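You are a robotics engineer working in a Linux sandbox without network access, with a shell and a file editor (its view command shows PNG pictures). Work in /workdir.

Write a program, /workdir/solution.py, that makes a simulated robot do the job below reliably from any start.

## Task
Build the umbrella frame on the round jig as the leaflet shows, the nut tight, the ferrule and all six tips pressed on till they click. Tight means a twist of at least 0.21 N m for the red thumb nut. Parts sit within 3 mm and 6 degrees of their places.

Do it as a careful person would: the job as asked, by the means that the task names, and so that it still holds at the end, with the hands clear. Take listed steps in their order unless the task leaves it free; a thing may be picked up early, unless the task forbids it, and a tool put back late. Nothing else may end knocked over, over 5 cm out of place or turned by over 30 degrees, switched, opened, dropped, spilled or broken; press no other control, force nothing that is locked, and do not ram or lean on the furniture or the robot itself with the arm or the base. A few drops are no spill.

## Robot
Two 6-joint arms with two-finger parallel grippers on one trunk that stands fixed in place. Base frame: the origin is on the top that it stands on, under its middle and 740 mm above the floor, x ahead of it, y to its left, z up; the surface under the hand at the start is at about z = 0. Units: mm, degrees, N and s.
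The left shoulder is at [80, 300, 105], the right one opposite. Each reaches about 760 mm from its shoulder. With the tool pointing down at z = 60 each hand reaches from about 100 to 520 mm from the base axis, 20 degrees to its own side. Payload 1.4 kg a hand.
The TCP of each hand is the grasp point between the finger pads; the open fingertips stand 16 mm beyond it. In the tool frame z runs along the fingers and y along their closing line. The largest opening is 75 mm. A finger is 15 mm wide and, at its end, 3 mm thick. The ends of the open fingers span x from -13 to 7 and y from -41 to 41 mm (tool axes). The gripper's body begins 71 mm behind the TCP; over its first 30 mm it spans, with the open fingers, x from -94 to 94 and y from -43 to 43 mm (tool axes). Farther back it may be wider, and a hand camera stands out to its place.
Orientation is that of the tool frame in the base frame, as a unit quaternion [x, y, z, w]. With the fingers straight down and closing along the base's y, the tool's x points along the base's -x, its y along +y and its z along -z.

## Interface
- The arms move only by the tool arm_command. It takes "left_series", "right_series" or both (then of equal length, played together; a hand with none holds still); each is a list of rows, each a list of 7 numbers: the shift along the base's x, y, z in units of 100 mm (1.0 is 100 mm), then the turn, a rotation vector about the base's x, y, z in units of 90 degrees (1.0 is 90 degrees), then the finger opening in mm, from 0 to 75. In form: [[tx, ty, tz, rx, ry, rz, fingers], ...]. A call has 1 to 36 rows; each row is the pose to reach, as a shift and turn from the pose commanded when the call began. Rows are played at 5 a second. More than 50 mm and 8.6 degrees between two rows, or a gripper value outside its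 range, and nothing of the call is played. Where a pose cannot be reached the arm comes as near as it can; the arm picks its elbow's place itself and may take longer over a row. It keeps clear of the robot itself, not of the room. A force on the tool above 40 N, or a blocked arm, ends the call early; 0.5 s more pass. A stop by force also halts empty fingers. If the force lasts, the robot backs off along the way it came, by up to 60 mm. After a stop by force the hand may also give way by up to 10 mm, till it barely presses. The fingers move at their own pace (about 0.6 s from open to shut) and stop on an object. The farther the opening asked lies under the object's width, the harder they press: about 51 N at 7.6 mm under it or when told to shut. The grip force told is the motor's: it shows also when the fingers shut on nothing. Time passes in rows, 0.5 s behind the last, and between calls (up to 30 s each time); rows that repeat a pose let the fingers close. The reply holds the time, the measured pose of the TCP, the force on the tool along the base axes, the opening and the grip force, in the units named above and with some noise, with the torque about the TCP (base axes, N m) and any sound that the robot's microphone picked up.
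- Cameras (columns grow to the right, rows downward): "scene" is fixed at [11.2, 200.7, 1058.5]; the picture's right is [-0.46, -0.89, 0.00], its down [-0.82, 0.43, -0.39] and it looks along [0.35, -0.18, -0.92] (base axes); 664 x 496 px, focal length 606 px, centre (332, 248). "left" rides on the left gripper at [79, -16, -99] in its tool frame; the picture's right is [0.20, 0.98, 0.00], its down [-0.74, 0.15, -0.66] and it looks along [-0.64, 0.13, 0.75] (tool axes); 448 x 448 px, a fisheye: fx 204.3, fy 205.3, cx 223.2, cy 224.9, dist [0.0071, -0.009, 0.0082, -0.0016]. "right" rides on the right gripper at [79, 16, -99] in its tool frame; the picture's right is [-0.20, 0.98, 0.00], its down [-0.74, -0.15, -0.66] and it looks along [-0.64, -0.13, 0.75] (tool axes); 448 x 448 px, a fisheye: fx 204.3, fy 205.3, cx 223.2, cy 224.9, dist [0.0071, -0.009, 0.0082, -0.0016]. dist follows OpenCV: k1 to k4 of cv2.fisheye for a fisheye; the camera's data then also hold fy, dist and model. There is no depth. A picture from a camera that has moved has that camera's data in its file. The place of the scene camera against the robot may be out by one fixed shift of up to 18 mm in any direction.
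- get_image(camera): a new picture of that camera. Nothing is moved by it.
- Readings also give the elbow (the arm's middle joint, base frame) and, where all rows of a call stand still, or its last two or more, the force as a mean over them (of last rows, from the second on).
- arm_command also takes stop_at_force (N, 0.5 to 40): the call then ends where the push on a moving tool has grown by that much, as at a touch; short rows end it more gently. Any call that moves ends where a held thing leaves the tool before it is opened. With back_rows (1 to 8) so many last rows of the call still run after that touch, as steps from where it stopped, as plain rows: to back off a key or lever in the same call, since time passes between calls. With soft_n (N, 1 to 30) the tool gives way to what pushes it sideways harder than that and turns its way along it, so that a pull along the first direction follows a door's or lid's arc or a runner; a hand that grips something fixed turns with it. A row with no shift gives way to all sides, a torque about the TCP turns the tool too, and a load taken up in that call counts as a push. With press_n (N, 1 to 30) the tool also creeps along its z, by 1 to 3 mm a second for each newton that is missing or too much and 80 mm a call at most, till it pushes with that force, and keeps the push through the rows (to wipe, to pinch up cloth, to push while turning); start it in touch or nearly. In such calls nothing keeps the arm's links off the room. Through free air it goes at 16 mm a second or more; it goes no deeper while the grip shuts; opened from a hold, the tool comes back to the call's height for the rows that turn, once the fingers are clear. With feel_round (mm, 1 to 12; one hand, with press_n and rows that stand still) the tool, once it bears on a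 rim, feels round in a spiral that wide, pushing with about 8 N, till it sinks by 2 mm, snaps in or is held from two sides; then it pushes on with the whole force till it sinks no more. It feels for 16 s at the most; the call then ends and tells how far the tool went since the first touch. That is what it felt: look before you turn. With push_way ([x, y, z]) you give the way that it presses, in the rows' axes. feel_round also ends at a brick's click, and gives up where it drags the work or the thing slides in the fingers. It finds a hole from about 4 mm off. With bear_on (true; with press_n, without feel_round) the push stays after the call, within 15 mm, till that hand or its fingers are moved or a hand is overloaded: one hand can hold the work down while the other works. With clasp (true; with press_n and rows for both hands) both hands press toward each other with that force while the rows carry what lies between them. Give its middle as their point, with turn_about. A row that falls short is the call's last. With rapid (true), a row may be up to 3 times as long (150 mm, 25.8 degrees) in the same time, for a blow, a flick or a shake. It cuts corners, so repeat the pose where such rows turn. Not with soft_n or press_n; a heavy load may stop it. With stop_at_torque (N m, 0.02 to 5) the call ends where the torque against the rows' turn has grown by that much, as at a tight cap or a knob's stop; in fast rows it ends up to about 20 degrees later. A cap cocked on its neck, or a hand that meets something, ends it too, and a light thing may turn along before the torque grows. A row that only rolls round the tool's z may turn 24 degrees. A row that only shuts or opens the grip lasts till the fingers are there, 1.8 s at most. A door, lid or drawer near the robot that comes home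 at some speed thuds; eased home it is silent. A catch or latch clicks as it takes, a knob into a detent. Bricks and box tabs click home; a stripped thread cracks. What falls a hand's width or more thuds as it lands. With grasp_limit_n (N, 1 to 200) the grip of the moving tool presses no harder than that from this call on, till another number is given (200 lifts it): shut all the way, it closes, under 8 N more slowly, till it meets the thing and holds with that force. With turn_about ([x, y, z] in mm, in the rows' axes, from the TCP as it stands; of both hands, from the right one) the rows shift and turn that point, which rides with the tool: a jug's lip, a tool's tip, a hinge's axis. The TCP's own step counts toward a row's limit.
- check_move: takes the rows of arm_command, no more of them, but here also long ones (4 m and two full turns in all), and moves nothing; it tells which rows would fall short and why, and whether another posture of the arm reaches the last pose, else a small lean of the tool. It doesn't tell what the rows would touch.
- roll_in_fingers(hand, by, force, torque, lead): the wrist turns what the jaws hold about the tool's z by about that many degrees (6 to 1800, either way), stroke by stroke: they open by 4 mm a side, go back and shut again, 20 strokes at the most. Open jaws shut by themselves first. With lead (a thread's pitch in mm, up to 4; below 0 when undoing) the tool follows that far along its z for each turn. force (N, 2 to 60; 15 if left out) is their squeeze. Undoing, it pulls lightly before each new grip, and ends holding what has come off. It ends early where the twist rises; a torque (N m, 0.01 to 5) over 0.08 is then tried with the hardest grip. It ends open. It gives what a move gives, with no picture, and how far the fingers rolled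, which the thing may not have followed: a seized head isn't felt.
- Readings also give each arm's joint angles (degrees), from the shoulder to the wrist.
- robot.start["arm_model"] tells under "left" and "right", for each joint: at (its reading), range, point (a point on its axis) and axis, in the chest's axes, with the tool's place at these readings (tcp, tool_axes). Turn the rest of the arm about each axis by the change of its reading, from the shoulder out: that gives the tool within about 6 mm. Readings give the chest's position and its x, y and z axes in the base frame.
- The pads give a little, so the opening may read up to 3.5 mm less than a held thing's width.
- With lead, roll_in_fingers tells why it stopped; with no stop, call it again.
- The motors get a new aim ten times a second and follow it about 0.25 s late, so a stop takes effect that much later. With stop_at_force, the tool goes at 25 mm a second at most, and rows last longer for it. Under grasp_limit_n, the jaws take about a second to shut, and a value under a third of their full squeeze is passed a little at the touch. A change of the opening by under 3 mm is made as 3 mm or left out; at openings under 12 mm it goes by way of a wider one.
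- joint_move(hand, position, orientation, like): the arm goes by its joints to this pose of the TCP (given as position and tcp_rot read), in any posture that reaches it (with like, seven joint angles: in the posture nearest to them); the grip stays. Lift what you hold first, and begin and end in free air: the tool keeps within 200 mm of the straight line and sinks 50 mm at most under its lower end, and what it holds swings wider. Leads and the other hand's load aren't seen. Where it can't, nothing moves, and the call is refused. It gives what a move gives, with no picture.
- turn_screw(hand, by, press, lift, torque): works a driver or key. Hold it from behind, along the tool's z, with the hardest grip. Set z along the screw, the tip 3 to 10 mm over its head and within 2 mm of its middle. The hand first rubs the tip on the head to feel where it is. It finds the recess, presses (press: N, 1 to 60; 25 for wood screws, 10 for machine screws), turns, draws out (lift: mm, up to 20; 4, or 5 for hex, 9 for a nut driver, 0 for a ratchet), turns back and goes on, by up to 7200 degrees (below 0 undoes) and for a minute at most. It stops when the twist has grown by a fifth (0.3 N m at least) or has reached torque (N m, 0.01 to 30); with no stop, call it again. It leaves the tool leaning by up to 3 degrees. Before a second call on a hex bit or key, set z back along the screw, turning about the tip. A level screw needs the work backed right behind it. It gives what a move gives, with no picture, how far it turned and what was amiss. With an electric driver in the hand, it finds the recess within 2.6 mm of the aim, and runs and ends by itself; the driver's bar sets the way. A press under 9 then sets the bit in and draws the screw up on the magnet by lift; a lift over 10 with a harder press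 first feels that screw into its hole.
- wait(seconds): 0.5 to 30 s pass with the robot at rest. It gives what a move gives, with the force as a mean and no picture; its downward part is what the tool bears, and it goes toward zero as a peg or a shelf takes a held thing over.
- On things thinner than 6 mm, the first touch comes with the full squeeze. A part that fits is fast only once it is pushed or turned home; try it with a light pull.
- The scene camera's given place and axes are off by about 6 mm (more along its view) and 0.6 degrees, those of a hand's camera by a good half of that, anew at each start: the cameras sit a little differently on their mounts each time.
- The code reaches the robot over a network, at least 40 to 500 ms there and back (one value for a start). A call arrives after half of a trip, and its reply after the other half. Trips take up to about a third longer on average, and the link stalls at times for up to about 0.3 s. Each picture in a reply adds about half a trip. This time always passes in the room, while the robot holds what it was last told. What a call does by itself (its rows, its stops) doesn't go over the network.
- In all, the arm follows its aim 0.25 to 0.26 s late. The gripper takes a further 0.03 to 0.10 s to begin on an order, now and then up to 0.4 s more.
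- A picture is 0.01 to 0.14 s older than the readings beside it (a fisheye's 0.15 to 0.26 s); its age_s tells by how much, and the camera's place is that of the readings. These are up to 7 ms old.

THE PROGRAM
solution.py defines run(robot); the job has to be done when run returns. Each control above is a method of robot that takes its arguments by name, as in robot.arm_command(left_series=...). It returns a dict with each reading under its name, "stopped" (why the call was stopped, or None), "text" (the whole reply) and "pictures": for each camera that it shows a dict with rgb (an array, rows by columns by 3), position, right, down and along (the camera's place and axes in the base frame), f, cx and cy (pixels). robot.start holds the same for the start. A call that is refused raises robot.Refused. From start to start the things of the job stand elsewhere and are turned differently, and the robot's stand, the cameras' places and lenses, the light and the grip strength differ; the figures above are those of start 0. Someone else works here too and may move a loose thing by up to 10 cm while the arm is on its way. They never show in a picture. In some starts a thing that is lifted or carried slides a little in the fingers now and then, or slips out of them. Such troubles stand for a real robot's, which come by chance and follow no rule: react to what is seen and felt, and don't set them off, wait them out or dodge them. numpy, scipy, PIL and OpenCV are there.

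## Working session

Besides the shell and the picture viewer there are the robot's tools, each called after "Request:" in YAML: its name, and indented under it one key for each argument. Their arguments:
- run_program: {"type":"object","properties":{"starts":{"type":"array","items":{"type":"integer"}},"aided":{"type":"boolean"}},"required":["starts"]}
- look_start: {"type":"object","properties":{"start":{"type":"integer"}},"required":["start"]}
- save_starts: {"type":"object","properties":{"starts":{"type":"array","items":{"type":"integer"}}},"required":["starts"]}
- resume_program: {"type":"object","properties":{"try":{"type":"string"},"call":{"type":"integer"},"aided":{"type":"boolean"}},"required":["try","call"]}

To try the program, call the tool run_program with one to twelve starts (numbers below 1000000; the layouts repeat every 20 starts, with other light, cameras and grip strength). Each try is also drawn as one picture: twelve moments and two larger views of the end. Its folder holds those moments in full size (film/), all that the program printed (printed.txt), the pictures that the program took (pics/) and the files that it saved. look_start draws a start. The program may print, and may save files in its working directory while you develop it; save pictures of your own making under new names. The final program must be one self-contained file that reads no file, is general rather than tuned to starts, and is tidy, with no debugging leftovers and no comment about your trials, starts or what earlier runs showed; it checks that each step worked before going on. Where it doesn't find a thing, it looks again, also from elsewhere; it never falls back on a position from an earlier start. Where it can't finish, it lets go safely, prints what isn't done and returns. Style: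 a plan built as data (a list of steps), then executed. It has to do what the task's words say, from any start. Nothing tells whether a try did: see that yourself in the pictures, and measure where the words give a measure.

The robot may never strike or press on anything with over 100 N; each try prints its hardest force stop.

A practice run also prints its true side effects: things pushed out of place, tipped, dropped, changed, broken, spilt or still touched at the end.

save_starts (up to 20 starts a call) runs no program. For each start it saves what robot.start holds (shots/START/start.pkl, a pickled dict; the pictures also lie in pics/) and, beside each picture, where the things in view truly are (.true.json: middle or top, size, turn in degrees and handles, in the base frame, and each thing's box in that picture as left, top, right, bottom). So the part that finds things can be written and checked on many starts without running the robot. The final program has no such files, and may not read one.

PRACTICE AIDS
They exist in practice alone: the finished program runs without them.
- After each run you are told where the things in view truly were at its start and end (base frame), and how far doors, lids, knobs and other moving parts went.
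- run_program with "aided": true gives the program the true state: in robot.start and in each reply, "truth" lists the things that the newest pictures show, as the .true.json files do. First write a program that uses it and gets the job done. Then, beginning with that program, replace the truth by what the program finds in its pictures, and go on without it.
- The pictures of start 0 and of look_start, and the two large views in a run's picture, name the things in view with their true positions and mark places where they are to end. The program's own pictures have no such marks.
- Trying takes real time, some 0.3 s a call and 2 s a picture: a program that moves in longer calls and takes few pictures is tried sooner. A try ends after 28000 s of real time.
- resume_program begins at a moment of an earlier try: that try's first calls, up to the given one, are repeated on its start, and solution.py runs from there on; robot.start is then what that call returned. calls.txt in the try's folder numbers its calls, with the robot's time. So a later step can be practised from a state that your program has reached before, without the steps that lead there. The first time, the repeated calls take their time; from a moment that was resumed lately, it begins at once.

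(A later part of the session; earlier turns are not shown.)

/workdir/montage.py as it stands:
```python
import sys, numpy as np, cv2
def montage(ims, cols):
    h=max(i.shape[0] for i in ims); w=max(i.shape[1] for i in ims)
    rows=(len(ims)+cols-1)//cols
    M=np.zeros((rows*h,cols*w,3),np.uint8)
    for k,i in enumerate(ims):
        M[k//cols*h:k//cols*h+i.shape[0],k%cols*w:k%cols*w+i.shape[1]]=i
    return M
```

View /workdir/v/a.png

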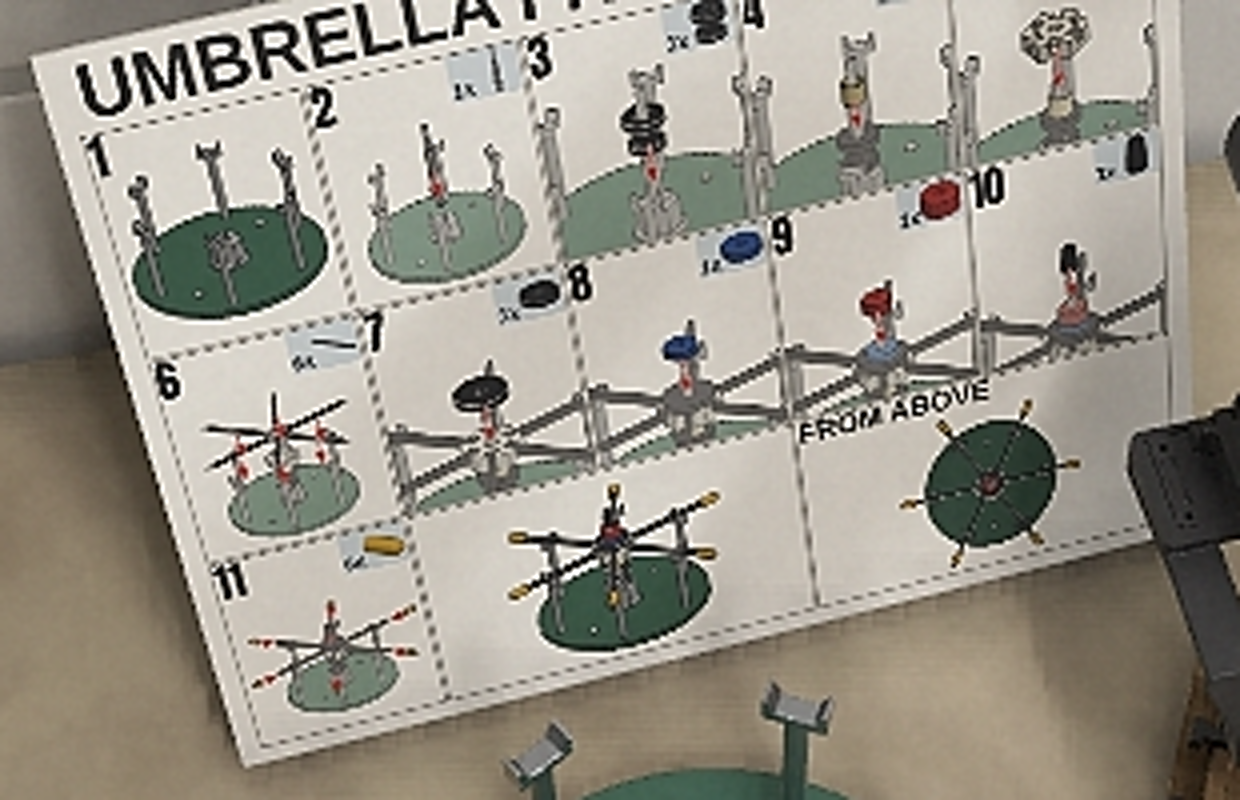

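```bash
cd /workdir; cat > kin0.py <<'E'
import pickle, numpy as np
from scipy.spatial.transform import Rotation as Rot
np.set_printoptions(precision=2,suppress=True,linewidth=160)
for s in [0,1,7]:
  d=pickle.load(open(f'shots/{s}/start.pkl','rb'))
  for h in ['left','right']:
    m=d['arm_model'][h]
    at=np.array(m['at']); P=np.array(m['point']); A=np.array(m['axis'])
    # unwind to j=(0,0,0,90,90,90,0)
    tgt=np.array([0,0,0,90,90,90,0.])
    R=np.eye(3); t=np.zeros(3); out=[]
    for i in range(7):
        if i==2: continue
        out.append((R@P[i]+t,R@A[i]))
        Ri=Rot.from_rotvec(A[i]/np.linalg.norm(A[i])*np.radians(tgt[i]-at[i])).as_matrix()
        t=t+R@(P[i]-Ri@P[i]); R=R@Ri
    print(s,h)
    for p,a in out: print('  ',p,a)
    print('  tcp',R@np.array(m['tcp'])+t); print((R@np.array(m['tool_axes']).T).T.round(4).tolist())
E
python3 kin0.py
```

```text
0 left
   [ 60.  300.  -40.9] [ 0.  0. -1.]
   [ 80.   299.94   0.  ] [0. 1. 0.]
   [ 79.94 299.95 264.04] [0. 1. 0.]
   [324.94 299.91 324.06] [0. 1. 0.]
   [364.51 299.98 250.06] [ 1. -0. -0.]
   [324.97 300.03 214.75] [ 0. -0.  1.]
  tcp [280.91 300.03  83.69]
[[-1.0, 0.0001, 0.0], [0.0001, 1.0, 0.0], [-0.0, 0.0, -1.0]]
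0 right
   [  60.  -300.   -40.9] [0. 0. 1.]
   [  80.   -299.93    0.  ] [0. 1. 0.]
   [  79.97 -299.99  263.99] [ 0.  1. -0.]
   [ 324.98 -300.01  324.07] [ 0.  1. -0.]
   [ 364.49 -300.05  250.05] [-1.  0. -0.]
   [ 324.94 -300.04  214.79] [ 0. -0. -1.]
  tcp [ 280.98 -299.99   83.71]
[[-1.0001, 0.0001, -0.0002], [0.0001, 1.0, -0.0], [0.0002, -0.0, -1.0]]
1 left
   [ 60.  300.  -40.9] [ 0.  0. -1.]
   [ 80.   299.94   0.  ] [0. 1. 0.]
   [ 79.99 299.94 264.06] [ 0.  1. -0.]
   [324.95 300.   324.02] [ 0.  1. -0.]
   [364.5  299.97 249.98] [ 1. -0. -0.]
   [324.96 300.03 214.68] [ 0. -0.  1.]
  tcp [280.99 300.01  83.75]
[[-1.0, 0.0, 0.0002], [0.0, 1.0, -0.0], [-0.0001, 0.0, -1.0]]
1 right
   [  60.  -300.   -40.9] [0. 0. 1.]
   [  80.   -299.94   -0.  ] [0. 1. 0.]
   [  80.01 -299.99  264.04] [0. 1. 0.]
   [ 324.95 -299.99  324.04] [0. 1. 0.]
   [ 364.5  -300.05  250.09] [-1.  0. -0.]
   [ 325.02 -299.97  214.77] [ 0.  0. -1.]
  tcp [ 280.94 -299.96   83.72]
[[-1.0, 0.0001, -0.0], [0.0001, 1.0, 0.0001], [0.0, 0.0001, -1.0]]
7 left
   [ 60.  300.  -40.9] [ 0.  0. -1.]
   [ 80.   299.95   0.  ] [-0.  1.  0.]
   [ 80.01 299.99 264.  ] [-0.  1. -0.]
   [325.02 300.03 324.12] [-0.  1. -0.]
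   [364.47 300.   250.12] [1. 0. 0.]
   [324.93 300.05 214.73] [-0.  0.  1.]
  tcp [280.96 299.96  83.79]
[[-1.0, -0.0001, -0.0001], [-0.0, 1.0, -0.0], [0.0001, -0.0001, -1.0]]
7 right
   [  60.  -300.   -40.9] [0. 0. 1.]
   [  80.   -300.02   -0.  ] [-0.  1.  0.]
   [  79.93 -299.99  264.04] [-0.  1. -0.]
   [ 324.93 -299.94  324.02] [-0.  1. -0.]
   [ 364.48 -299.96  249.97] [-1. -0. -0.]
   [ 324.95 -299.94  214.69] [-0. -0. -1.]
  tcp [ 280.98 -299.99   83.72]
[[-1.0, -0.0001, 0.0], [-0.0001, 1.0, 0.0001], [-0.0, -0.0, -1.0]]
```

```bash
cd /workdir; python3 -c "
import pickle,cv2,numpy as np
from montage import montage
ims=[]
for s in [0,3,8,11]:
  d=pickle.load(open(f'shots/{s}/start.pkl','rb'))
  for c in ['left','right']:
    p=d['pictures'][c]
    ims.append(p['rgb'][:,:,::-1])
cv2.imwrite('v/a.png',montage(ims,4))
for s in range(20):
  d=pickle.load(open(f'shots/{s}/start.pkl','rb'))
  from scipy.spatial.transform import Rotation as Rot
  for c in ['left','right']:
    p=d['pictures'][c]
    R=Rot.from_quat(d[c+'_tcp_rot']).as_matrix()
    if s<5: print(s,c,p['f'],p['fy'],p['cx'],p['cy'],p['dist'],(R.T@(p['position']-d[c+'_position'])).round(1),(R.T@p['along']).round(3),(R.T@p['right']).round(3))
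"
```

```text
0 left 204.3 205.3 223.2 224.9 [ 0.0071 -0.009   0.0082 -0.0016] [ 78.7 -17.  -99.6] [-0.641  0.133  0.756] [ 0.203  0.979 -0.   ]
0 right 204.3 205.3 223.2 224.9 [ 0.0071 -0.009   0.0082 -0.0016] [ 79.2  16.5 -99.3] [-0.641 -0.133  0.756] [-0.203  0.979  0.001]
1 left 204.3 205.3 223.2 224.9 [ 0.0071 -0.009   0.0082 -0.0016] [ 79.4 -15.2 -99.9] [-0.643  0.133  0.754] [ 0.202  0.979 -0.001]
1 right 204.3 205.3 223.2 224.9 [ 0.0071 -0.009   0.0082 -0.0016] [ 78.1  16.7 -99.2] [-0.643 -0.134  0.755] [-0.203  0.979  0.001]
2 left 204.3 205.3 223.2 224.9 [ 0.0071 -0.009   0.0082 -0.0016] [ 79.9 -16.4 -99.5] [-0.645  0.134  0.753] [ 0.203  0.979 -0.   ]
2 right 204.3 205.3 223.2 224.9 [ 0.0071 -0.009   0.0082 -0.0016] [ 78.9  16.8 -99.3] [-0.644 -0.133  0.753] [-0.203  0.979 -0.001]
3 left 204.3 205.3 223.2 224.9 [ 0.0071 -0.009   0.0082 -0.0016] [  78.   -16.5 -100. ] [-0.643  0.136  0.754] [ 0.203  0.979 -0.003]
3 right 204.3 205.3 223.2 224.9 [ 0.0071 -0.009   0.0082 -0.0016] [ 79.2  15.9 -99.1] [-0.643 -0.132  0.755] [-0.202  0.979 -0.001]
4 left 204.3 205.3 223.2 224.9 [ 0.0071 -0.009   0.0082 -0.0016] [ 78.7 -16.9 -99.9] [-0.643  0.132  0.754] [0.202 0.979 0.001]
4 right 204.3 205.3 223.2 224.9 [ 0.0071 -0.009   0.0082 -0.0016] [ 79.8  16.3 -99.2] [-0.643 -0.134  0.754] [-0.203  0.979  0.   ]
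```

View /workdir/v/a.png

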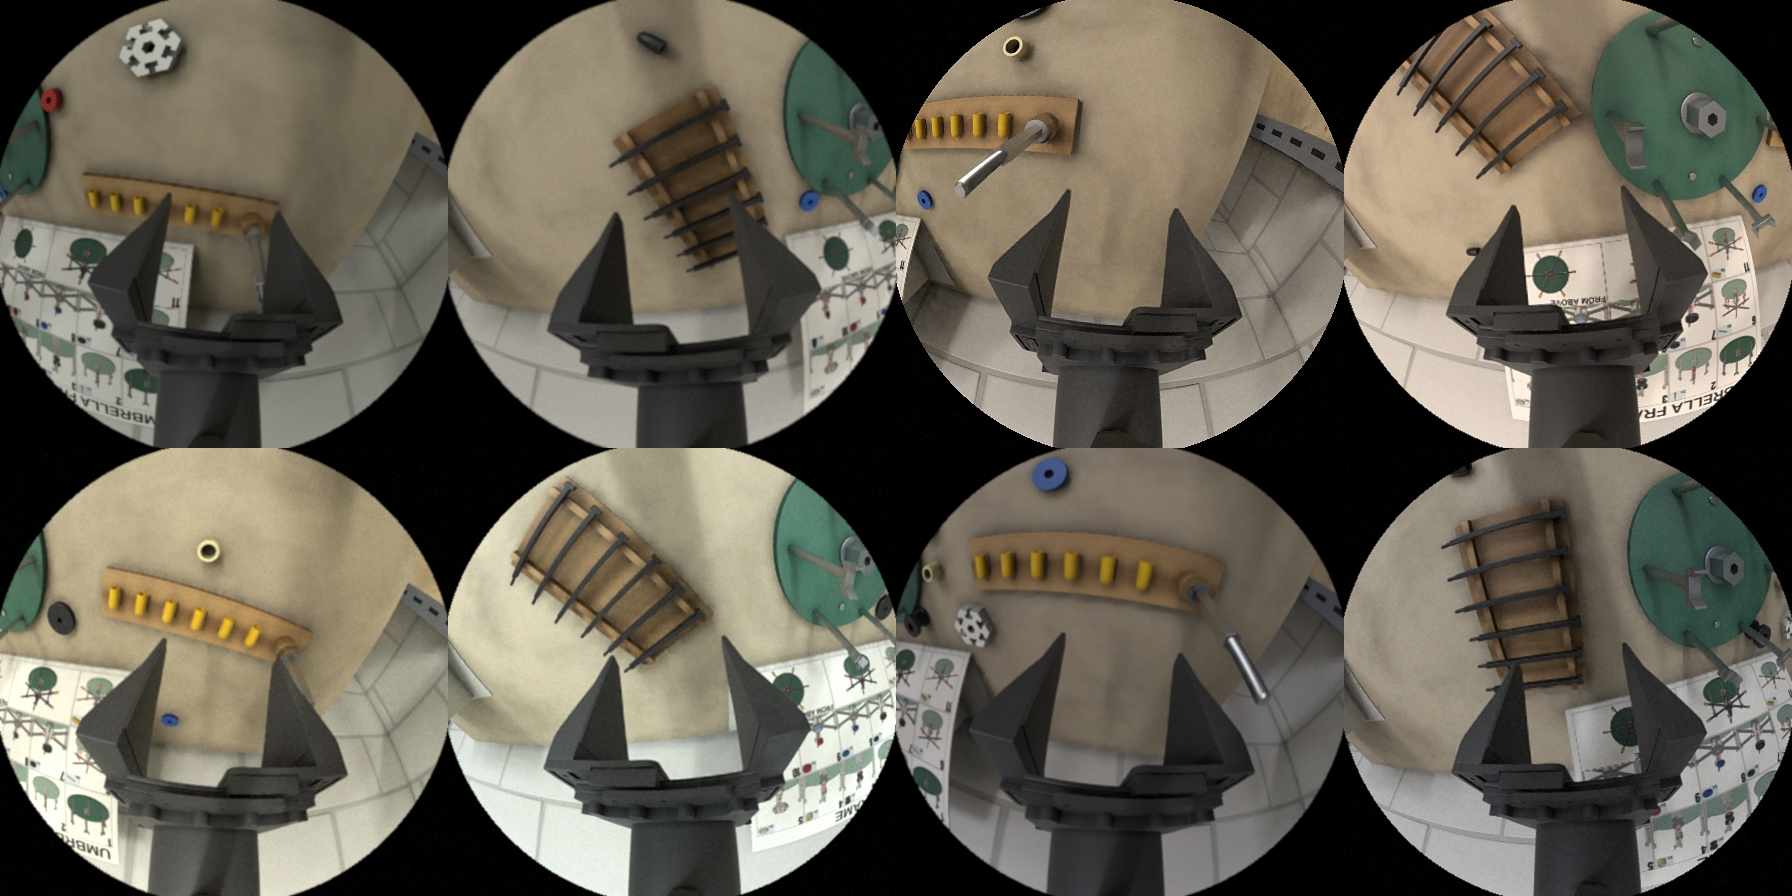

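```bash
cd /workdir; cat > kin.py <<'E'
import numpy as np
from scipy.spatial.transform import Rotation as Rot
def Rx(a):
    c,s=np.cos(np.radians(a)),np.sin(np.radians(a)); return np.array([[1,0,0],[0,c,-s],[0,s,c]])
def Ry(a):
    c,s=np.cos(np.radians(a)),np.sin(np.radians(a)); return np.array([[c,0,s],[0,1,0],[-s,0,c]])
def Rz(a):
    c,s=np.cos(np.radians(a)),np.sin(np.radians(a)); return np.array([[c,-s,0],[s,c,0],[0,0,1]])
DOWN=np.diag([-1.,1,-1])
SIDE={'left':-1,'right':1}
LIM=np.array([[-148,173],[-88,118],[2,175],[-88,88],[2,178],[-118,118]],float)
def fk(hand,q,full=False):
    s=SIDE[hand]
    R1=Rz(s*q[0]); S=np.array([60,-300*s,105.])+R1@[20,0,0]
    E=S+R1@Ry(q[1])@[0,0,264]; a3=q[1]+q[2]-90
    J=E+R1@Ry(a3)@[245,0,60]; a4=a3+q[3]-90
    W=J+R1@Ry(a4)@[0,0,-74]
    R6=R1@Ry(a4)@Rx(-s*(q[4]-90))@Rz(-s*q[5])
    p=W+R6@[-44,0,-166.3]
    if full: return p,R6@DOWN,(S,E,J,W)
    return p,R6@DOWN
def wrap(a): return (a+180)%360-180
def ik(hand,p,R):
    s=SIDE[hand]
    R6=R@DOWN
    W=np.asarray(p)-R6@[-44,0,-166.3]
    d=W-[60,-300*s,105.]
    az=np.degrees(np.arctan2(d[1],d[0]))
    M=Rz(-az)@R6
    z=M[:,2]
    b=np.degrees(np.arcsin(np.clip(-z[1],-1,1)))
    a4=np.degrees(np.arctan2(z[0],z[2]))
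    N=(Ry(a4)@Rx(b)).T@M
    c=np.degrees(np.arctan2(N[1,0],N[0,0]))
    J=np.array([np.hypot(d[0],d[1])-20,0,d[2]])+Ry(a4)@[0,0,74]
    L1,L2=264,np.hypot(245,60); D=np.hypot(J[0],J[2])
    if D>L1+L2-1 or D<30: return None
    q2=np.degrees(np.arctan2(J[0],J[2])-np.arccos((L1**2+D**2-L2**2)/(2*L1*D)))
    F=J-Ry(q2)@[0,0,264]
    a3=np.degrees(np.arctan2(60,245)-np.arctan2(F[2],F[0]))
    return np.array([s*az,q2,wrap(a3-q2+90),wrap(a4-a3+90),90-s*b,-s*c])
def margin(q):
    if q is None: return -99
    return min((q-LIM[:,0]).min(),(LIM[:,1]-q).min())
if __name__=='__main__':
    import pickle
    np.set_printoptions(precision=1,suppress=True,linewidth=160)
    d=pickle.load(open('shots/7/start.pkl','rb'))
    for h in SIDE:
        q=np.delete(d[h+'_joint angles'],2); p,R=fk(h,q); print(p,d[h+'_position'],ik(h,p,R),q)
        q=np.array([20,30,70,40,60,50.]); print(ik(h,*fk(h,q)))
    print('min outward tilt needed, rows z, cols r (roll 0 / roll 90)')
    rs=range(100,700,50)
    print('    ',*['%7d'%r for r in rs])
    for z in [10,40,70,100,120,140,160,180,200,230,260]:
        row=[]
        for r in rs:
            o=[]
            for roll in (0,90):
                t=next((t for t in range(0,91) if margin(ik('right',[60+r,-300,z],Ry(-t)@Rz(roll)@DOWN))>0),-1); o.append(t)
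            row.append('%3d/%3d'%tuple(o))
        print('%4d'%z,*row)
E
python3 kin.py
```

```text
[394.  296.8 123.5] [393.7, 296.5, 123.4] [ 0.4 26.  73.3 82.9 89.8  0.4] [ 0.4 26.  73.3 82.9 89.8  0.4]
[20. 30. 70. 40. 60. 50.]
[ 399.4 -297.3  127.1] [399.2, -297.2, 127.4] [ 0.3 26.3 71.8 83.  89.8  0.5] [ 0.3 26.3 71.8 83.  89.8  0.5]
[20. 30. 70. 40. 60. 50.]
min outward tilt needed, rows z, cols r (roll 0 / roll 90)
         100     150     200     250     300     350     400     450     500     550     600     650
  10   0/  0   0/  0   0/  0   0/  0   0/  0   0/  0   0/  0   0/  0   8/  0  19/  9  31/ 21  42/ 33
  40   0/  0   0/  0   0/  0   0/  0   0/  0   0/  0   0/  0   0/  0  10/  1  22/ 11  33/ 23  44/ 35
  70   0/  0   0/  0   0/  0   0/  0   0/  0   0/  0   0/  0   3/  0  13/  4  24/ 14  35/ 25  46/ 37
 100   0/  0   0/  0   0/  0   0/  0   0/  0   0/  0   0/  0   6/  0  16/  7  27/ 17  38/ 28  49/ 39
 120   0/  0   0/  0   0/  0   0/  0   0/  0   0/  0   2/  0   9/  3  19/ 10  29/ 19  40/ 30  51/ 41
 140   0/  8   0/  0   0/  0   0/  0   0/  0   0/  0   5/  0  12/  5  21/ 12  32/ 22  42/ 32  53/ 43
 160   6/ -1   0/  2   0/  0   0/  0   0/  0   3/  0   8/  3  15/  8  24/ 15  34/ 24  44/ 34  55/ 45
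 180  15/ -1   4/  9   1/  3   1/  1   3/  1   7/  3  12/  7  18/ 11  27/ 18  37/ 27  47/ 37  57/ 47
 200  22/ -1  11/ 16   7/  8   6/  5   7/  5  11/  7  15/ 10  21/ 14  30/ 21  40/ 30  49/ 39  59/ 50
 230  32/ -1  21/ 25  15/ 16  13/ 12  14/ 11  16/ 13  21/ 15  26/ 19  35/ 25  44/ 34  53/ 43  63/ 54
 260  39/ -1  29/ 35  23/ 23  21/ 19  21/ 18  22/ 18  26/ 20  32/ 24  40/ 30  49/ 39  58/ 48  67/ 58
```

```bash
cd /workdir; cat > ex.py <<'E'
import pickle, time, os
from kin import *
class Ex:
    def __init__(s,robot):
        s.r=robot; s.last=robot.start; s.log=[('start',{},robot.start)]
        s.cmd={h:s.meas(h) for h in SIDE}; s.grip={h:robot.start[h+'_grip_width'] for h in SIDE}
    def meas(s,h):
        return np.array(s.last[h+'_position'],float),Rot.from_quat(s.last[h+'_tcp_rot']).as_matrix()
    def call(s,name,**kw):
        t=time.time(); r=getattr(s.r,name)(**kw)
        s.log.append((name,kw,r))
        if 'left_position' in r: s.last=r
        print(len(s.log)-1,name,'%.1fs'%(time.time()-t),r.get('clock'),r.get('stopped'),list(r.get('pictures',{})))
        return r
    def rows(s,h,poses,grip=None,**kw):
        if grip is not None: s.grip[h]=grip
        r=None
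        while poses:
            p0,R0=s.cmd[h]; ch,poses=poses[:36],poses[36:]
            rows=[[*map(float,(p-p0)/100),*map(float,Rot.from_matrix(R@R0.T).as_rotvec(degrees=True)/90),s.grip[h]] for p,R in ch]
            r=s.call('arm_command',**{h+'_series':rows},**kw); s.cmd[h]=ch[-1]
        p,R=s.meas(h)
        print('   ',h,'cmd',s.cmd[h][0].round(1),'err',(p-s.cmd[h][0]).round(1),Rot.from_matrix(R@s.cmd[h][1].T).as_rotvec(degrees=True).round(1),'F',r[h+'_ft_force'],'w',r[h+'_grip_width'])
        return r
    def line(s,h,p,R=None,grip=None,step=30,hold=1,**kw):
        p0,R0=s.cmd[h]; p=np.array(p,float); R=R0 if R is None else R
        v=Rot.from_matrix(R@R0.T).as_rotvec()
        n=int(max(1,np.ceil(np.linalg.norm(p-p0)/step),np.ceil(np.degrees(np.linalg.norm(v))/7)))
        ps=[(p0+(p-p0)*k/n,Rot.from_rotvec(v*k/n).as_matrix()@R0) for k in range(1,n+1)]
        m=min(margin(ik(h,*x)) for x in ps)
        if m<0: print('   margin',m)
        return s.rows(h,ps+ps[-1:]*hold,grip,**kw)
    def pic(s,c): return s.call('get_image',camera=c)
    def save(s,name='log.pkl'): pickle.dump(s.log,open(name,'wb'))
def tool(h,p,tilt=0,roll=0,az=None):
    if az is None: az=np.degrees(np.arctan2(p[1]+300*SIDE[h],p[0]-60))
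    return Rz(az)@Ry(-tilt)@Rz(roll)@DOWN
E
cat > build.sh <<'E'
#!/bin/bash
# usage: build.sh file... ; concatenates into solution.py, dropping local imports
cat "$@" | python3 -c "
import sys,re
out=[];skip=False
for l in sys.stdin:
    if l.startswith(\"if __name__\"): skip=True; continue
    if skip and (l.startswith(' ') or not l.strip()): continue
    skip=False
    if re.match(r'from (kin|ex|p\d\w*) import',l): continue
    out.append(l)
open('/workdir/solution.py','w').write(''.join(out))"
E
chmod +x build.sh
cat > t1.py <<'E'
def run(robot):
    print(os.getcwd(), os.listdir('.'))
    e=Ex(robot)
    h='right'
    def go(p,tilt=0,roll=0,az=None):
        e.line(h,p,tool(h,p,tilt,roll,az)); r=e.pic(h)
        return r
    r=go([330,-280,170],5)
    print(r.keys(), r['text']); print(e.last['text'])
    go([300,-150,170],5)
    go([330,-60,170],10)
    go([370,-40,160],12)
    go([330,-30,150],10,45)
    go([330,-30,150],10,-45)
    go([300,-80,200],40,0)
    go([400,-80,230],55,0,10)
    go([420,0,200],50,0,10)
    go([300,-150,170],5)
    go([330,-280,170],5)
    e.pic('scene')
    e.save()
E
./build.sh kin.py ex.py t1.py
python3 -c "
import pickle,numpy as np
d=pickle.load(open('shots/0/start.pkl','rb'));p=d['pictures']['scene']
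def bp(u,v,z=0):
    r=p['along']+p['right']*(u-p['cx'])/p['f']+p['down']*(v-p['cy'])/p['f']; return (p['position']+r*(z-p['position'][2])/r[2]).round()
print(bp(171,258),bp(358,162),bp(360,258,10),[ (bp(86,104,z),bp(326,14,z)) for z in (200,250,300)])
"
```

```text
[530. 272.   0.] [ 551. -140.    0.] [362. -41.  10.] [(array([765., 282., 200.]), array([ 753., -173.,  200.])), (array([721., 278., 250.]), array([ 709., -152.,  250.])), (array([677., 273., 300.]), array([ 666., -130.,  300.]))]
```

Request:
run_program:
  starts: [0]
  aided: true

```text
start 0: the program ran to its end; ended at 34 s after 23 calls; force stops 0; side effects: none; picture: runs/003_start0/film.png
truly, at the start (base frame, mm): umbrella shaft middle [473.0, 346.0, 81.0], turned -92.0 degrees; black runner middle [571.0, 433.0, 16.0], turned -175.0 degrees; cream spacer middle [139.0, 198.0, 10.0], turned 159.0 degrees; white crown middle [288.0, 211.0, 8.0], turned -165.0 degrees; black rib middle [367.0, -299.0, 20.0], turned 109.0 degrees; black rib middle [404.0, -290.0, 20.0], turned 109.0 degrees; black rib middle [441.0, -280.0, 20.0], turned 109.0 degrees; black rib middle [475.0, -262.0, 20.0], turned 109.0 degrees; black rib middle [512.0, -253.0, 20.0], turned 109.0 degrees; black rib middle [549.0, -244.0, 20.0], turned 109.0 degrees; black cover middle [184.0, 13.0, 4.0], turned -19.0 degrees; blue washer middle [481.0, -116.0, 4.0], turned -67.0 degrees; yellow tip middle [473.0, 301.0, 16.0], turned -92.0 degrees; yellow tip middle [471.0, 268.0, 16.0], turned -92.0 degrees; yellow tip middle [470.0, 235.0, 16.0], turned -92.0 degrees; yellow tip middle [469.0, 202.0, 16.0], turned -92.0 degrees
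truly, at the end (base frame, mm): umbrella shaft middle [473.0, 346.0, 81.0], turned -92.0 degrees; black runner middle [571.0, 433.0, 16.0], turned -175.0 degrees; cream spacer middle [139.0, 198.0, 10.0], turned 159.0 degrees; white crown middle [288.0, 211.0, 8.0], turned -165.0 degrees; black rib middle [367.0, -299.0, 20.0], turned 109.0 degrees; black rib middle [404.0, -290.0, 20.0], turned 109.0 degrees; black rib middle [441.0, -280.0, 20.0], turned 109.0 degrees; black rib middle [475.0, -262.0, 20.0], turned 109.0 degrees; black rib middle [512.0, -253.0, 20.0], turned 109.0 degrees; black rib middle [549.0, -244.0, 20.0], turned 109.0 degrees; black cover middle [184.0, 13.0, 4.0], turned -19.0 degrees; blue washer middle [481.0, -116.0, 4.0], turned -67.0 degrees; yellow tip middle [473.0, 301.0, 16.0], turned -92.0 degrees; yellow tip middle [471.0, 268.0, 16.0], turned -92.0 degrees; yellow tip middle [470.0, 235.0, 16.0], turned -92.0 degrees; yellow tip middle [469.0, 202.0, 16.0], turned -92.0 degrees
topped', 'text', 'taken', 'truth', 'pictures']) taken
clock: 1.5
left_position: [399.2, 297.3, 111.7]
left_tcp_rot: [0.001, 1.0, 0.001, -0.005]
left_ft_force: [0.0, 0.0, -1.0]
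left_moment: [0.0, -0.02, -0.01]
left_grip_width: 75.0
left_grasp_force: 0.0
left_joint angles: [0.4, 25.5, 0.0, 76.4, 78.7, 90.1, 0.4]
left_elbow: [193.8, 299.0, 343.1]
right_position: [331.3, -280.5, 169.8]
right_tcp_rot: [-0.036, 0.998, 0.002, 0.045]
right_ft_force: [0.1, -0.6, 0.8]
right_moment: [0.04, 0.0, 0.0]
right_grip_width: 75.0
right_grasp_force: 0.0
right_joint angles: [4.1, 5.7, 0.0, 87.7, 81.5, 90.0, 0.0]
right_elbow: [106.0, -297.1, 368.0]
right joints allow a turn about the tool's z of: [120.0, -120.0]
chest position: [-0.1, 0.2, 105.1]
chest axes: [[1.0, 0.0, 0.0], [0.0, 1.0, 0.0], [0.0, 0.0, 1.0]]
3 arm_command 0.5s 4.4 None []
    right cmd [ 300. -150.  170.] err [0.5 1.  0.6] [ 0.2  0.1 -0.1] F [-4.4, -3.3, -3.8] w 75.0
4 get_image 0.5s None None ['right']
5 arm_command 0.5s 7.1 None []
    right cmd [330. -60. 170.] err [0.3 0.6 0.3] [ 0.2 -0.1 -0.2] F [-1.0, -1.1, -1.1] w 75.0
6 get_image 0.5s None None ['right']
7 arm_command 0.4s 9.4 None []
    right cmd [370. -40. 160.] err [-0.7  0.   1.8] [ 0.1 -0.1  0. ] F [2.7, 3.2, 2.2] w 75.0
8 get_image 0.4s None None ['right']
9 arm_command 0.6s 12.8 None []
    right cmd [330. -30. 150.] err [ 0.7 -0.8 -1.4] [-0.1  0.4 -0.6] F [4.5, 4.9, 2.0] w 75.0
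10 get_image 0.5s None None ['right']
11 arm_command 0.8s 17.3 None []
    right cmd [330. -30. 150.] err [ 0.3  0.4 -2.2] [-0.4  0.3  0.2] F [-3.4, -2.0, -3.0] w 75.0
12 get_image 0.5s None None ['right']
13 arm_command 0.6s 20.8 None []
    right cmd [300. -80. 200.] err [ 0.6 -0.5 -0.1] [-0.1  0.1 -0.2] F [-2.3, -1.1, -3.2] w 75.0
14 get_image 0.5s None None ['right']
15 arm_command 0.6s 23.8 None []
    right cmd [400. -80. 230.] err [-1.6  0.1 -1.4] [-0.4  0.3  0.4] F [-0.6, -1.9, -0.6] w 75.0
16 get_image 0.5s None None ['right']
17 arm_command 0.4s 26.3 None []
    right cmd [420.   0. 200.] err [-0.8 -1.5  1. ] [ 0.3 -0.1  0.2] F [-0.9, -2.6, -1.2] w 75.0
18 get_image 0.5s None None ['right']
19 arm_command 0.6s 29.7 None []
    right cmd [ 300. -150.  170.] err [0.6 0.2 1.6] [ 0.  -0.1 -0. ] F [-3.4, -1.7, -2.8] w 75.0
20 get_image 0.5s None None ['right']
21 arm_command 0.5s 32.6 None []
    right cmd [ 330. -280.  170.] err [-2.  -0.4  2.1] [-0.2 -0.2  0. ] F [-1.9, 0.1, -1.3] w 75.0
22 get_image 0.5s None None ['right']
23 get_image 0.5s None None ['scene']
```

```bash
cd /workdir; ls runs/003_start0 runs/003_start0/*/ | head -70; head -c 600 runs/003_start0/printed.txt; cat runs/003_start0/calls.txt | head -5; python3 -c "
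import pickle,cv2,numpy as np,glob
from montage import montage
L=pickle.load(open(glob.glob('runs/003_start0/**/log.pkl',recursive=True)[0],'rb'))
ims=[r['pictures']['right']['rgb'][:,:,::-1] for n,k,r in L if n=='get_image' and 'right' in r['pictures']]
cv2.imwrite('v/a.png',montage(ims[1:9],4))
print([ (t['name']) for t in L[6][2]['truth']] if isinstance(L[6][2]['truth'],list) else L[6][2]['truth'])
print({k:v for k,v in L[6][2].items() if k not in ('pictures','truth')})
"
```

```text
runs/003_start0:
calls.txt
film
film.png
log.pkl
pics
printed.txt
solution.py

runs/003_start0/film/:
00_0s.png
01_7s.png
02_7s.png
03_13s.png
04_21s.png
05_21s.png
06_26s.png
07_26s.png
08_33s.png
09_34s.png
10_34s.png
11_34s.png

runs/003_start0/pics/:
000_left.json
000_left.png
000_right.json
000_right.png
000_scene.json
000_scene.png
002_right.json
002_right.png
004_right.json
004_right.png
007_right.json
007_right.png
009_right.json
009_right.png
012_right.json
012_right.png
014_right.json
014_right.png
017_right.json
017_right.png
019_right.json
019_right.png
022_right.json
022_right.png
024_right.json
024_right.png
027_right.json
027_right.png
028_scene.json
028_scene.png
/workdir/runs/003_start0 ['.link', 'solution.py', 'printed.txt', 'pics']
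1 arm_command 0.4s 1.5 None []
    right cmd [ 330. -280.  170.] err [ 1.3 -0.5 -0.2] [ 0.1 -0.2 -0.1] F [0.1, -0.6, 0.8] w 75.0
2 get_image 0.5s None None ['right']
dict_keys(['stopped', 'text', 'taken', 'truth', 'pictures']) taken
clock: 1.5
left_position: [399.2, 297.3, 111.7]
left_tcp_rot: [0.001, 1.0, 0.001, -0.005]
left_ft_force: [0.0, 0.0, -1.0]
left_moment: [0.0, -0.02, -0.01]
left_grip_width: 75.0
left_grasp_force: 0.0
left_joint angles: [0.4, 25.5, 0.0, 76.4, 78.7, 90.1, 0.4]
left_elbow: [193.8, 299.0, 343.1]
ri1 1.5 s arm_command
2 2.0 s get_image
3 4.4 s arm_command
4 4.9 s get_image
5 7.1 s arm_command
['umbrella shaft', 'black runner', 'cream spacer', 'white crown', 'black rib', 'black rib', 'black rib', 'black rib', 'black rib', 'black rib', 'black cover', 'blue washer', 'yellow tip', 'yellow tip', 'yellow tip', 'yellow tip']
{'stopped': None, 'text': 'taken', 'taken': ''}
```

View /workdir/v/a.png

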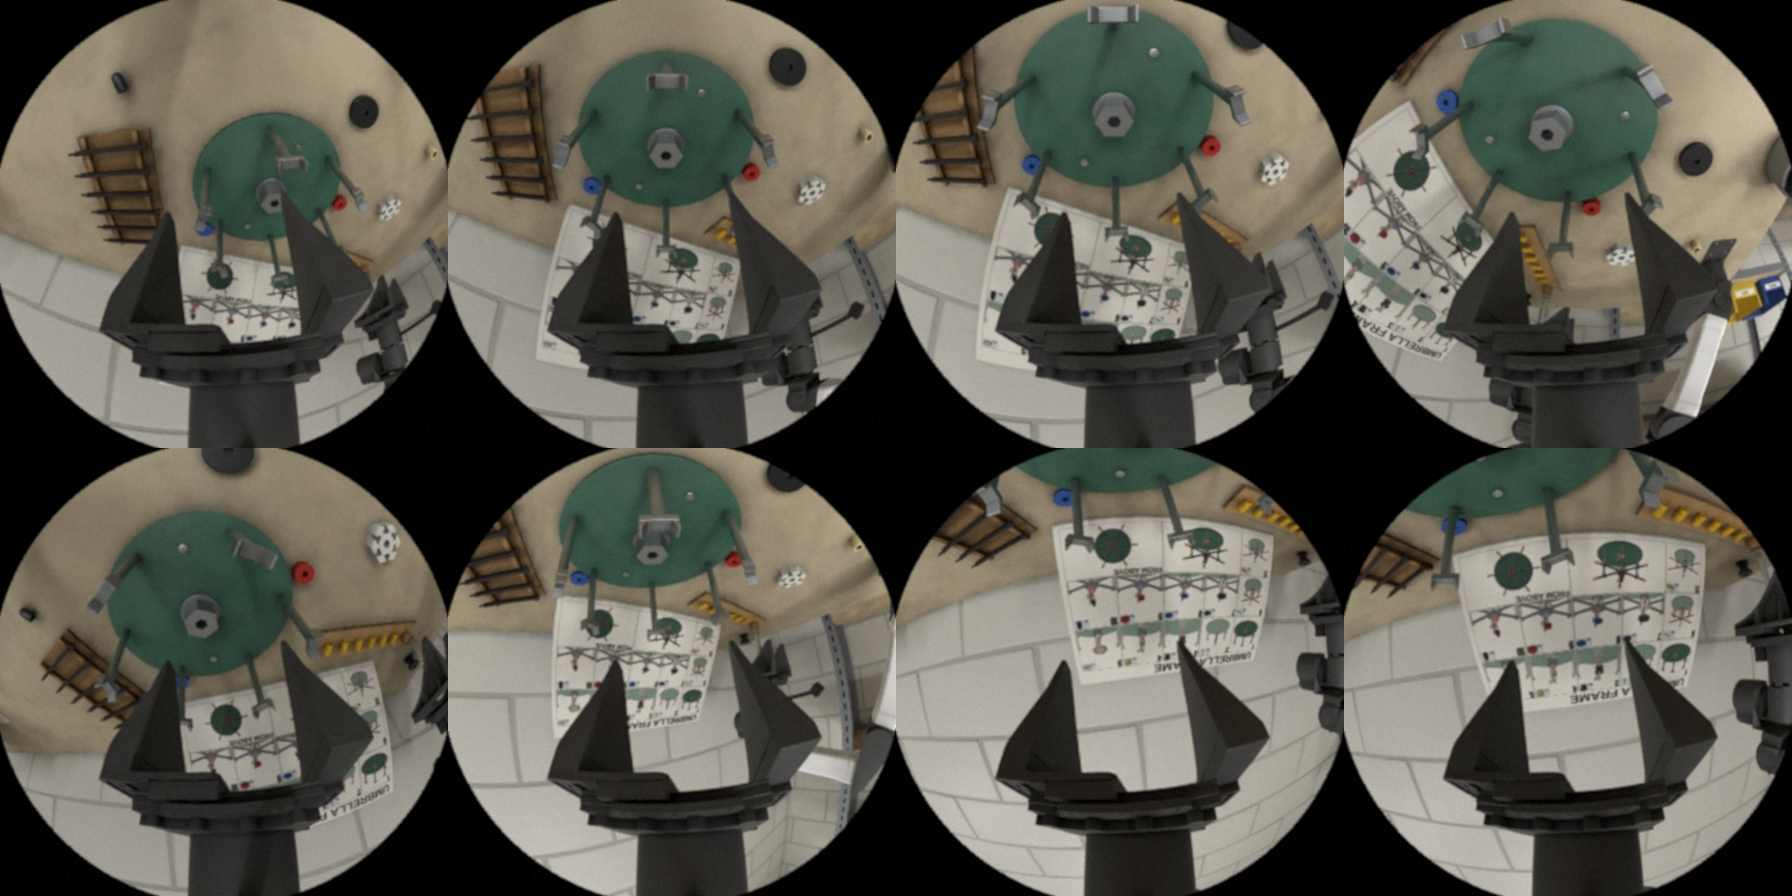

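```bash
cd /workdir; python3 -c "
import pickle,cv2,numpy as np
for s in range(20):
  d=pickle.load(open(f'shots/{s}/start.pkl','rb'));o=[]
  for c in ['left','right']:
    im=d['pictures'][c]['rgb'].astype(float).mean(2)
    v=[]
    for y in range(385,405):
      row=im[y,140:185]; g=np.abs(np.diff(row)); v.append(g.max()/(row.max()-row.min()))
    patch=im[390:410,200:240]
    o.append('%s sharp %.2f noise %.1f bright %d'%(c,np.median(v),(patch-cv2.GaussianBlur(patch,(0,0),2)).std(),np.median(im[100:200,100:350])))
  print(s,o)
"
```

```text
0 ['left sharp 0.35 noise 0.9 bright 110', 'right sharp 0.54 noise 1.4 bright 100']
1 ['left sharp 0.35 noise 1.7 bright 105', 'right sharp 0.48 noise 1.9 bright 119']
2 ['left sharp 0.29 noise 1.6 bright 116', 'right sharp 0.45 noise 2.0 bright 85']
3 ['left sharp 0.58 noise 2.0 bright 128', 'right sharp 0.57 noise 1.3 bright 91']
4 ['left sharp 0.39 noise 1.4 bright 90', 'right sharp 0.52 noise 1.4 bright 75']
5 ['left sharp 0.38 noise 1.5 bright 126', 'right sharp 0.47 noise 1.5 bright 98']
6 ['left sharp 0.43 noise 1.1 bright 109', 'right sharp 0.50 noise 2.2 bright 93']
7 ['left sharp 0.32 noise 0.9 bright 101', 'right sharp 0.42 noise 0.7 bright 94']
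8 ['left sharp 0.35 noise 2.1 bright 138', 'right sharp 0.44 noise 1.8 bright 113']
9 ['left sharp 0.56 noise 1.3 bright 102', 'right sharp 0.70 noise 1.6 bright 130']
10 ['left sharp 0.56 noise 2.0 bright 82', 'right sharp 0.51 noise 1.3 bright 121']
11 ['left sharp 0.35 noise 0.7 bright 86', 'right sharp 0.37 noise 1.7 bright 71']
12 ['left sharp 0.42 noise 1.0 bright 97', 'right sharp 0.64 noise 2.0 bright 117']
13 ['left sharp 0.42 noise 1.0 bright 110', 'right sharp 0.41 noise 1.0 bright 88']
14 ['left sharp 0.48 noise 0.9 bright 113', 'right sharp 0.48 noise 1.7 bright 128']
15 ['left sharp 0.59 noise 1.7 bright 106', 'right sharp 0.33 noise 0.6 bright 68']
16 ['left sharp 0.58 noise 0.9 bright 94', 'right sharp 0.55 noise 1.9 bright 102']
17 ['left sharp 0.57 noise 1.7 bright 126', 'right sharp 0.35 noise 1.3 bright 84']
18 ['left sharp 0.43 noise 2.2 bright 119', 'right sharp 0.45 noise 0.6 bright 114']
19 ['left sharp 0.38 noise 1.4 bright 113', 'right sharp 0.95 noise 0.7 bright 96']
```

```bash
cd /workdir; python3 -c "
import pickle,numpy as np
d=pickle.load(open('shots/9/start.pkl','rb'));p=d['pictures']['scene']
def bp(u,v,z=0):
    r=p['along']+p['right']*(u-p['cx'])/p['f']+p['down']*(v-p['cy'])/p['f']; return (p['position']+r*(z-p['position'][2])/r[2]).round()
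print('jig',bp(413,259,35),'nut',bp(419,238,10),'ferrule',bp(398,321,8),'runner',bp(327,290,32),'leaf',bp(490,262),bp(612,380))
"
cat >> ex.py <<'E'
CAM={'left':(np.array([79,-16.5,-99.5]),np.array([[.203,.979,0],[-.738,.153,-.657],[-.643,.133,.754]]).T),
     'right':(np.array([79,16.5,-99.5]),np.array([[-.203,.979,0],[-.738,-.153,-.657],[-.643,-.133,.754]]).T)}
def jline(e,h,p,R,grip=None,hold=1):
    q0=ik(h,*e.cmd[h]); q1=ik(h,p,R)
    if margin(q1)<0: print('UNREACHABLE',p,q1); return
    n=1
    while True:
        ps=[fk(h,q0+(q1-q0)*k/n) for k in range(n+1)]
        if all(np.linalg.norm(a[0]-b[0])<35 and Rot.from_matrix(a[1]@b[1].T).magnitude()<np.radians(8) for a,b in zip(ps,ps[1:])): break
        n+=1
    return e.rows(h,ps[1:]+ps[-1:]*hold,grip)
E
cat > t1.py <<'E'
def run(robot):
    e=Ex(robot)
    def go(h,p,tilt=0,roll=0,az=None,pic=True,grip=None):
        p=np.array(p,float); R=tool(h,p,tilt,roll,az)
        if margin(ik(h,p,R))<0: print('SKIP',h,p,ik(h,p,R)); return
        e.line(h,p,R,grip); 
        if pic: e.pic(h)
    L,R='left','right'
    go(L,[330,290,175],8,pic=False)
    go(R,[330,-290,175],8,pic=False)
    # rib rack close-ups
    go(R,[260,-415,120],0,0,-30)
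    go(R,[260,-415,60],0,0,16)
    go(R,[280,-345,50],0,0,16)
    go(R,[290,-480,50],0,0,16)
    go(R,[235,-360,50],0,0,-74)
    go(R,[255,-500,50],0,0,-74)
    go(R,[270,-490,50],20,0,-30)
    go(R,[260,-415,120],0,0,0,False)
    # ferrule, runner
    go(R,[290,-220,60],0,0,0)
    go(R,[320,-225,30],0,0,0)
    go(R,[215,-178,40],0,0,0)
    go(R,[260,-180,160],0,0,None,False)
    # jig
    go(R,[340,-60,150],8)
    go(R,[350,-40,110],8)
    go(R,[360,-25,70],0,0,45)
    go(R,[360,-25,130],8,pic=False)
    go(R,[300,-180,170],8,pic=False)
    # left: parts
    go(L,[340,240,80],0,0,0)
    go(L,[330,242,30],0,0,0,grip=75)
    go(L,[400,229,30],0,0,0)
    go(L,[400,229,80],0,0,0,False)
    go(L,[450,217,80],0,0,0)
    go(L,[470,217,50],0,0,0)
    go(L,[500,200,45],10,0,0)
    go(L,[420,200,50],20,0,0)
    go(L,[330,260,100],0,0,0,False)
    go(L,[370,328,100],10,0,0)
    go(L,[390,328,60],30,0,0)
    go(L,[390,328,140],30,0,0)
    go(L,[260,200,130],0,0,None,False)
    go(L,[270,167,30],0,0,0)
    go(L,[200,100,100],0,0,None,False)
    go(L,[175,0,40],0,0,-60)
    go(L,[165,20,40],0,0,-60)
    go(L,[220,80,160],3,0,None,False)
    # gripper seen from the other hand
    go(R,[220,-110,230],60,0,85)
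    for roll in (-90,-45,0,45,90):
        go(L,[230,70,170],4,roll,None,False); e.pic(R)
    go(L,[230,70,170],4,0,None,False,0); e.line(L,e.cmd[L][0],hold=4); e.pic(R); e.pic(L)
    go(L,[230,70,170],4,-45,None,False,0); e.pic(R)
    go(L,[230,70,170],4,55,None,False,0); e.pic(R)
    e.save()
E
./build.sh kin.py ex.py t1.py
```

```text
jig [ 319. -100.   35.] nut [370.  42.  10.] ferrule [ 262. -240.    8.] runner [ 174. -181.   32.] leaf [465. -55.   0.] [ 481. -400.    0.]
```

```bash
cd /workdir; python3 - <<'E'
s=open('t1.py').read()
s=s.replace("go(R,[340,-60,150],8)","go(R,[310,-110,150],8)").replace("go(R,[350,-40,110],8)","go(R,[320,-100,115],8)").replace("go(R,[360,-25,70],0,0,45)","go(R,[325,-92,80],0,0,38)").replace("go(R,[360,-25,130],8,pic=False)","go(R,[325,-92,150],8,pic=False)").replace("go(R,[300,-180,170],8,pic=False)","go(R,[250,-200,170],8,pic=False)")
s=s.replace("go(R,[290,-220,60],0,0,0)","go(R,[280,-245,60],0,0,0)").replace("go(R,[320,-225,30],0,0,0)","go(R,[295,-255,30],0,0,0)").replace("go(R,[215,-178,40],0,0,0)","go(R,[260,-250,70],0,0,0,False)\n    go(R,[200,-200,60],0,0,30)")
s=s.replace("go(R,[260,-180,160],0,0,None,False)","go(R,[200,-200,150],0,0,None,False)")
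s=s.replace("go(R,[220,-110,230],60,0,85)","go(R,[200,-120,240],60,0,85)")
s=s.replace("go(L,[390,328,60],30,0,0)\n    go(L,[390,328,140],30,0,0)","go(L,[380,328,60],15,0,0)\n    go(L,[380,328,140],30,0,0)")
s=s.replace("go(L,[500,200,45],10,0,0)\n","go(L,[490,217,45],5,0,0)\n")
open('t1.py','w').write(s)
E
./build.sh kin.py ex.py t1.py; grep -c . solution.py
```

```text
149
```

Request:
run_program:
  starts: [9]

```text
start 9: the program ran to its end; ended at 100 s after 84 calls; force stops 2, the hardest at 48 N; side effects: none; picture: runs/004_start9/film.png
truly, at the start (base frame, mm): umbrella shaft middle [450.0, 328.0, 81.0], turned -90.0 degrees; black runner middle [168.0, -178.0, 16.0], turned 56.0 degrees; cream spacer middle [281.0, 242.0, 10.0], turned 117.0 degrees; white crown middle [151.0, 38.0, 8.0], turned 75.0 degrees; black rib middle [159.0, -440.0, 20.0], turned 106.0 degrees; black rib middle [196.0, -432.0, 20.0], turned 106.0 degrees; black rib middle [233.0, -425.0, 20.0], turned 106.0 degrees; black rib middle [268.0, -409.0, 20.0], turned 106.0 degrees; black rib middle [306.0, -402.0, 20.0], turned 106.0 degrees; black rib middle [343.0, -394.0, 20.0], turned 106.0 degrees; black cover middle [349.0, 229.0, 4.0], turned -129.0 degrees; blue washer middle [226.0, 167.0, 4.0], turned -110.0 degrees; yellow tip middle [451.0, 283.0, 16.0], turned -90.0 degrees; yellow tip middle [451.0, 250.0, 16.0], turned -90.0 degrees; yellow tip middle [451.0, 217.0, 16.0], turned -90.0 degrees; yellow tip middle [451.0, 184.0, 16.0], turned -90.0 degrees
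truly, at the end (base frame, mm): umbrella shaft middle [450.0, 328.0, 81.0], turned -90.0 degrees; black runner middle [168.0, -178.0, 16.0], turned 56.0 degrees; cream spacer middle [281.0, 242.0, 10.0], turned 117.0 degrees; white crown middle [151.0, 38.0, 8.0], turned 75.0 degrees; black rib middle [159.0, -440.0, 20.0], turned 106.0 degrees; black rib middle [196.0, -432.0, 20.0], turned 106.0 degrees; black rib middle [233.0, -425.0, 20.0], turned 106.0 degrees; black rib middle [268.0, -409.0, 20.0], turned 106.0 degrees; black rib middle [306.0, -402.0, 20.0], turned 106.0 degrees; black rib middle [343.0, -394.0, 20.0], turned 106.0 degrees; black cover middle [349.0, 229.0, 4.0], turned -129.0 degrees; blue washer middle [226.0, 167.0, 4.0], turned -110.0 degrees; yellow tip middle [451.0, 283.0, 16.0], turned -90.0 degrees; yellow tip middle [451.0, 250.0, 16.0], turned -90.0 degrees; yellow tip middle [451.0, 217.0, 16.0], turned -90.0 degrees; yellow tip middle [451.0, 184.0, 16.0], turned -90.0 degrees
None []
    left cmd [270. 167.  30.] err [3.1 1.6 2. ] [-0.3 -0.3  0. ] F [0.2, -0.3, 0.4] w 75.0
58 get_image 0.5s None None ['left']
59 arm_command 0.5s 64.8 None []
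    left cmd [200. 100. 100.] err [ 2.   1.2 -1.4] [-0.4 -0.   0.5] F [2.9, -2.3, 0.7] w 75.0
60 arm_command 0.4s 66.8 stopped in row 5 (left hand): the force on the tool passed its limit at 40 N (the readings are from after the stop); the commanded pose is now the measured one []
    left cmd [175.   0.  40.] err [3.2 2.6 5.7] [-0.4 -0.2  0.5] F [-0.3, 0.7, -1.1] w 75.0
61 get_image 0.5s None None ['left']
62 arm_command 0.2s 68.2 None []
    left cmd [165.  20.  40.] err [ 4.6 -0.2  5.1] [-0.7 -0.4  0.5] F [1.7, -5.5, 0.8] w 75.0
63 get_image 0.4s None None ['left']
64 arm_command 0.4s 70.3 None []
    left cmd [220.  80. 160.] err [2.6 2.9 2.5] [ 0.  -0.1  0.7] F [-0.5, -0.5, -0.3] w 75.0
65 arm_command 0.6s 73.3 None []
    right cmd [ 200. -120.  240.] err [ 90.8 -81.   17.3] [ 10.6   5.7 -33.1] F [0.6, 1.7, 0.1] w 74.9
66 get_image 0.5s None None ['right']
67 arm_command 0.7s 77.0 None []
    left cmd [230.  70. 170.] err [2.9 1.4 4.5] [-0.2  0.4  0.7] F [0.2, -0.2, 0.0] w 75.0
68 get_image 0.4s None None ['right']
69 arm_command 0.5s 79.5 None []
    left cmd [230.  70. 170.] err [2.5 2.8 5.5] [-0.5 -0.   0.4] F [0.9, -2.5, 1.4] w 75.0
70 get_image 0.5s None None ['right']
71 arm_command 0.5s 82.1 None []
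    left cmd [230.  70. 170.] err [2.4 2.5 5. ] [-0.4 -0.3 -0. ] F [-2.0, 1.0, -1.5] w 75.0
72 get_image 0.5s None None ['right']
73 arm_command 0.5s 84.6 None []
    left cmd [230.  70. 170.] err [2.6 0.7 4.6] [ 0.1 -0.3  0.2] F [1.4, -0.8, 0.2] w 75.0
74 get_image 0.5s None None ['right']
75 arm_command 0.6s 87.1 None []
    left cmd [230.  70. 170.] err [2.4 1.3 4.4] [ 0.4 -0.5  0.1] F [1.0, -0.8, 1.4] w 75.0
76 get_image 0.4s None None ['right']
77 arm_command 0.7s 90.8 None []
    left cmd [230.  70. 170.] err [2.9 2.2 5.5] [-0.5 -0.1  0.9] F [-0.1, 1.7, -1.0] w 0.0
78 arm_command 0.4s 92.5 None []
    left cmd [230.  70. 170.] err [2.9 2.2 5.5] [-0.6 -0.2  0.9] F [-0.9, 1.0, -1.4] w 0.0
79 get_image 0.4s None None ['right']
80 get_image 0.4s None None ['left']
81 arm_command 0.5s 95.2 None []
    left cmd [230.  70. 170.] err [3.3 1.4 4.3] [-0.3  0.5  0.8] F [1.2, -1.0, 0.3] w 0.0
82 get_image 0.5s None None ['right']
83 arm_command 0.8s 99.3 None []
    left cmd [230.  70. 170.] err [2.7 1.4 4.9] [ 0.3 -0.3  0. ] F [0.2, -0.7, 1.0] w 0.0
84 get_image 0.5s None None ['right']
```

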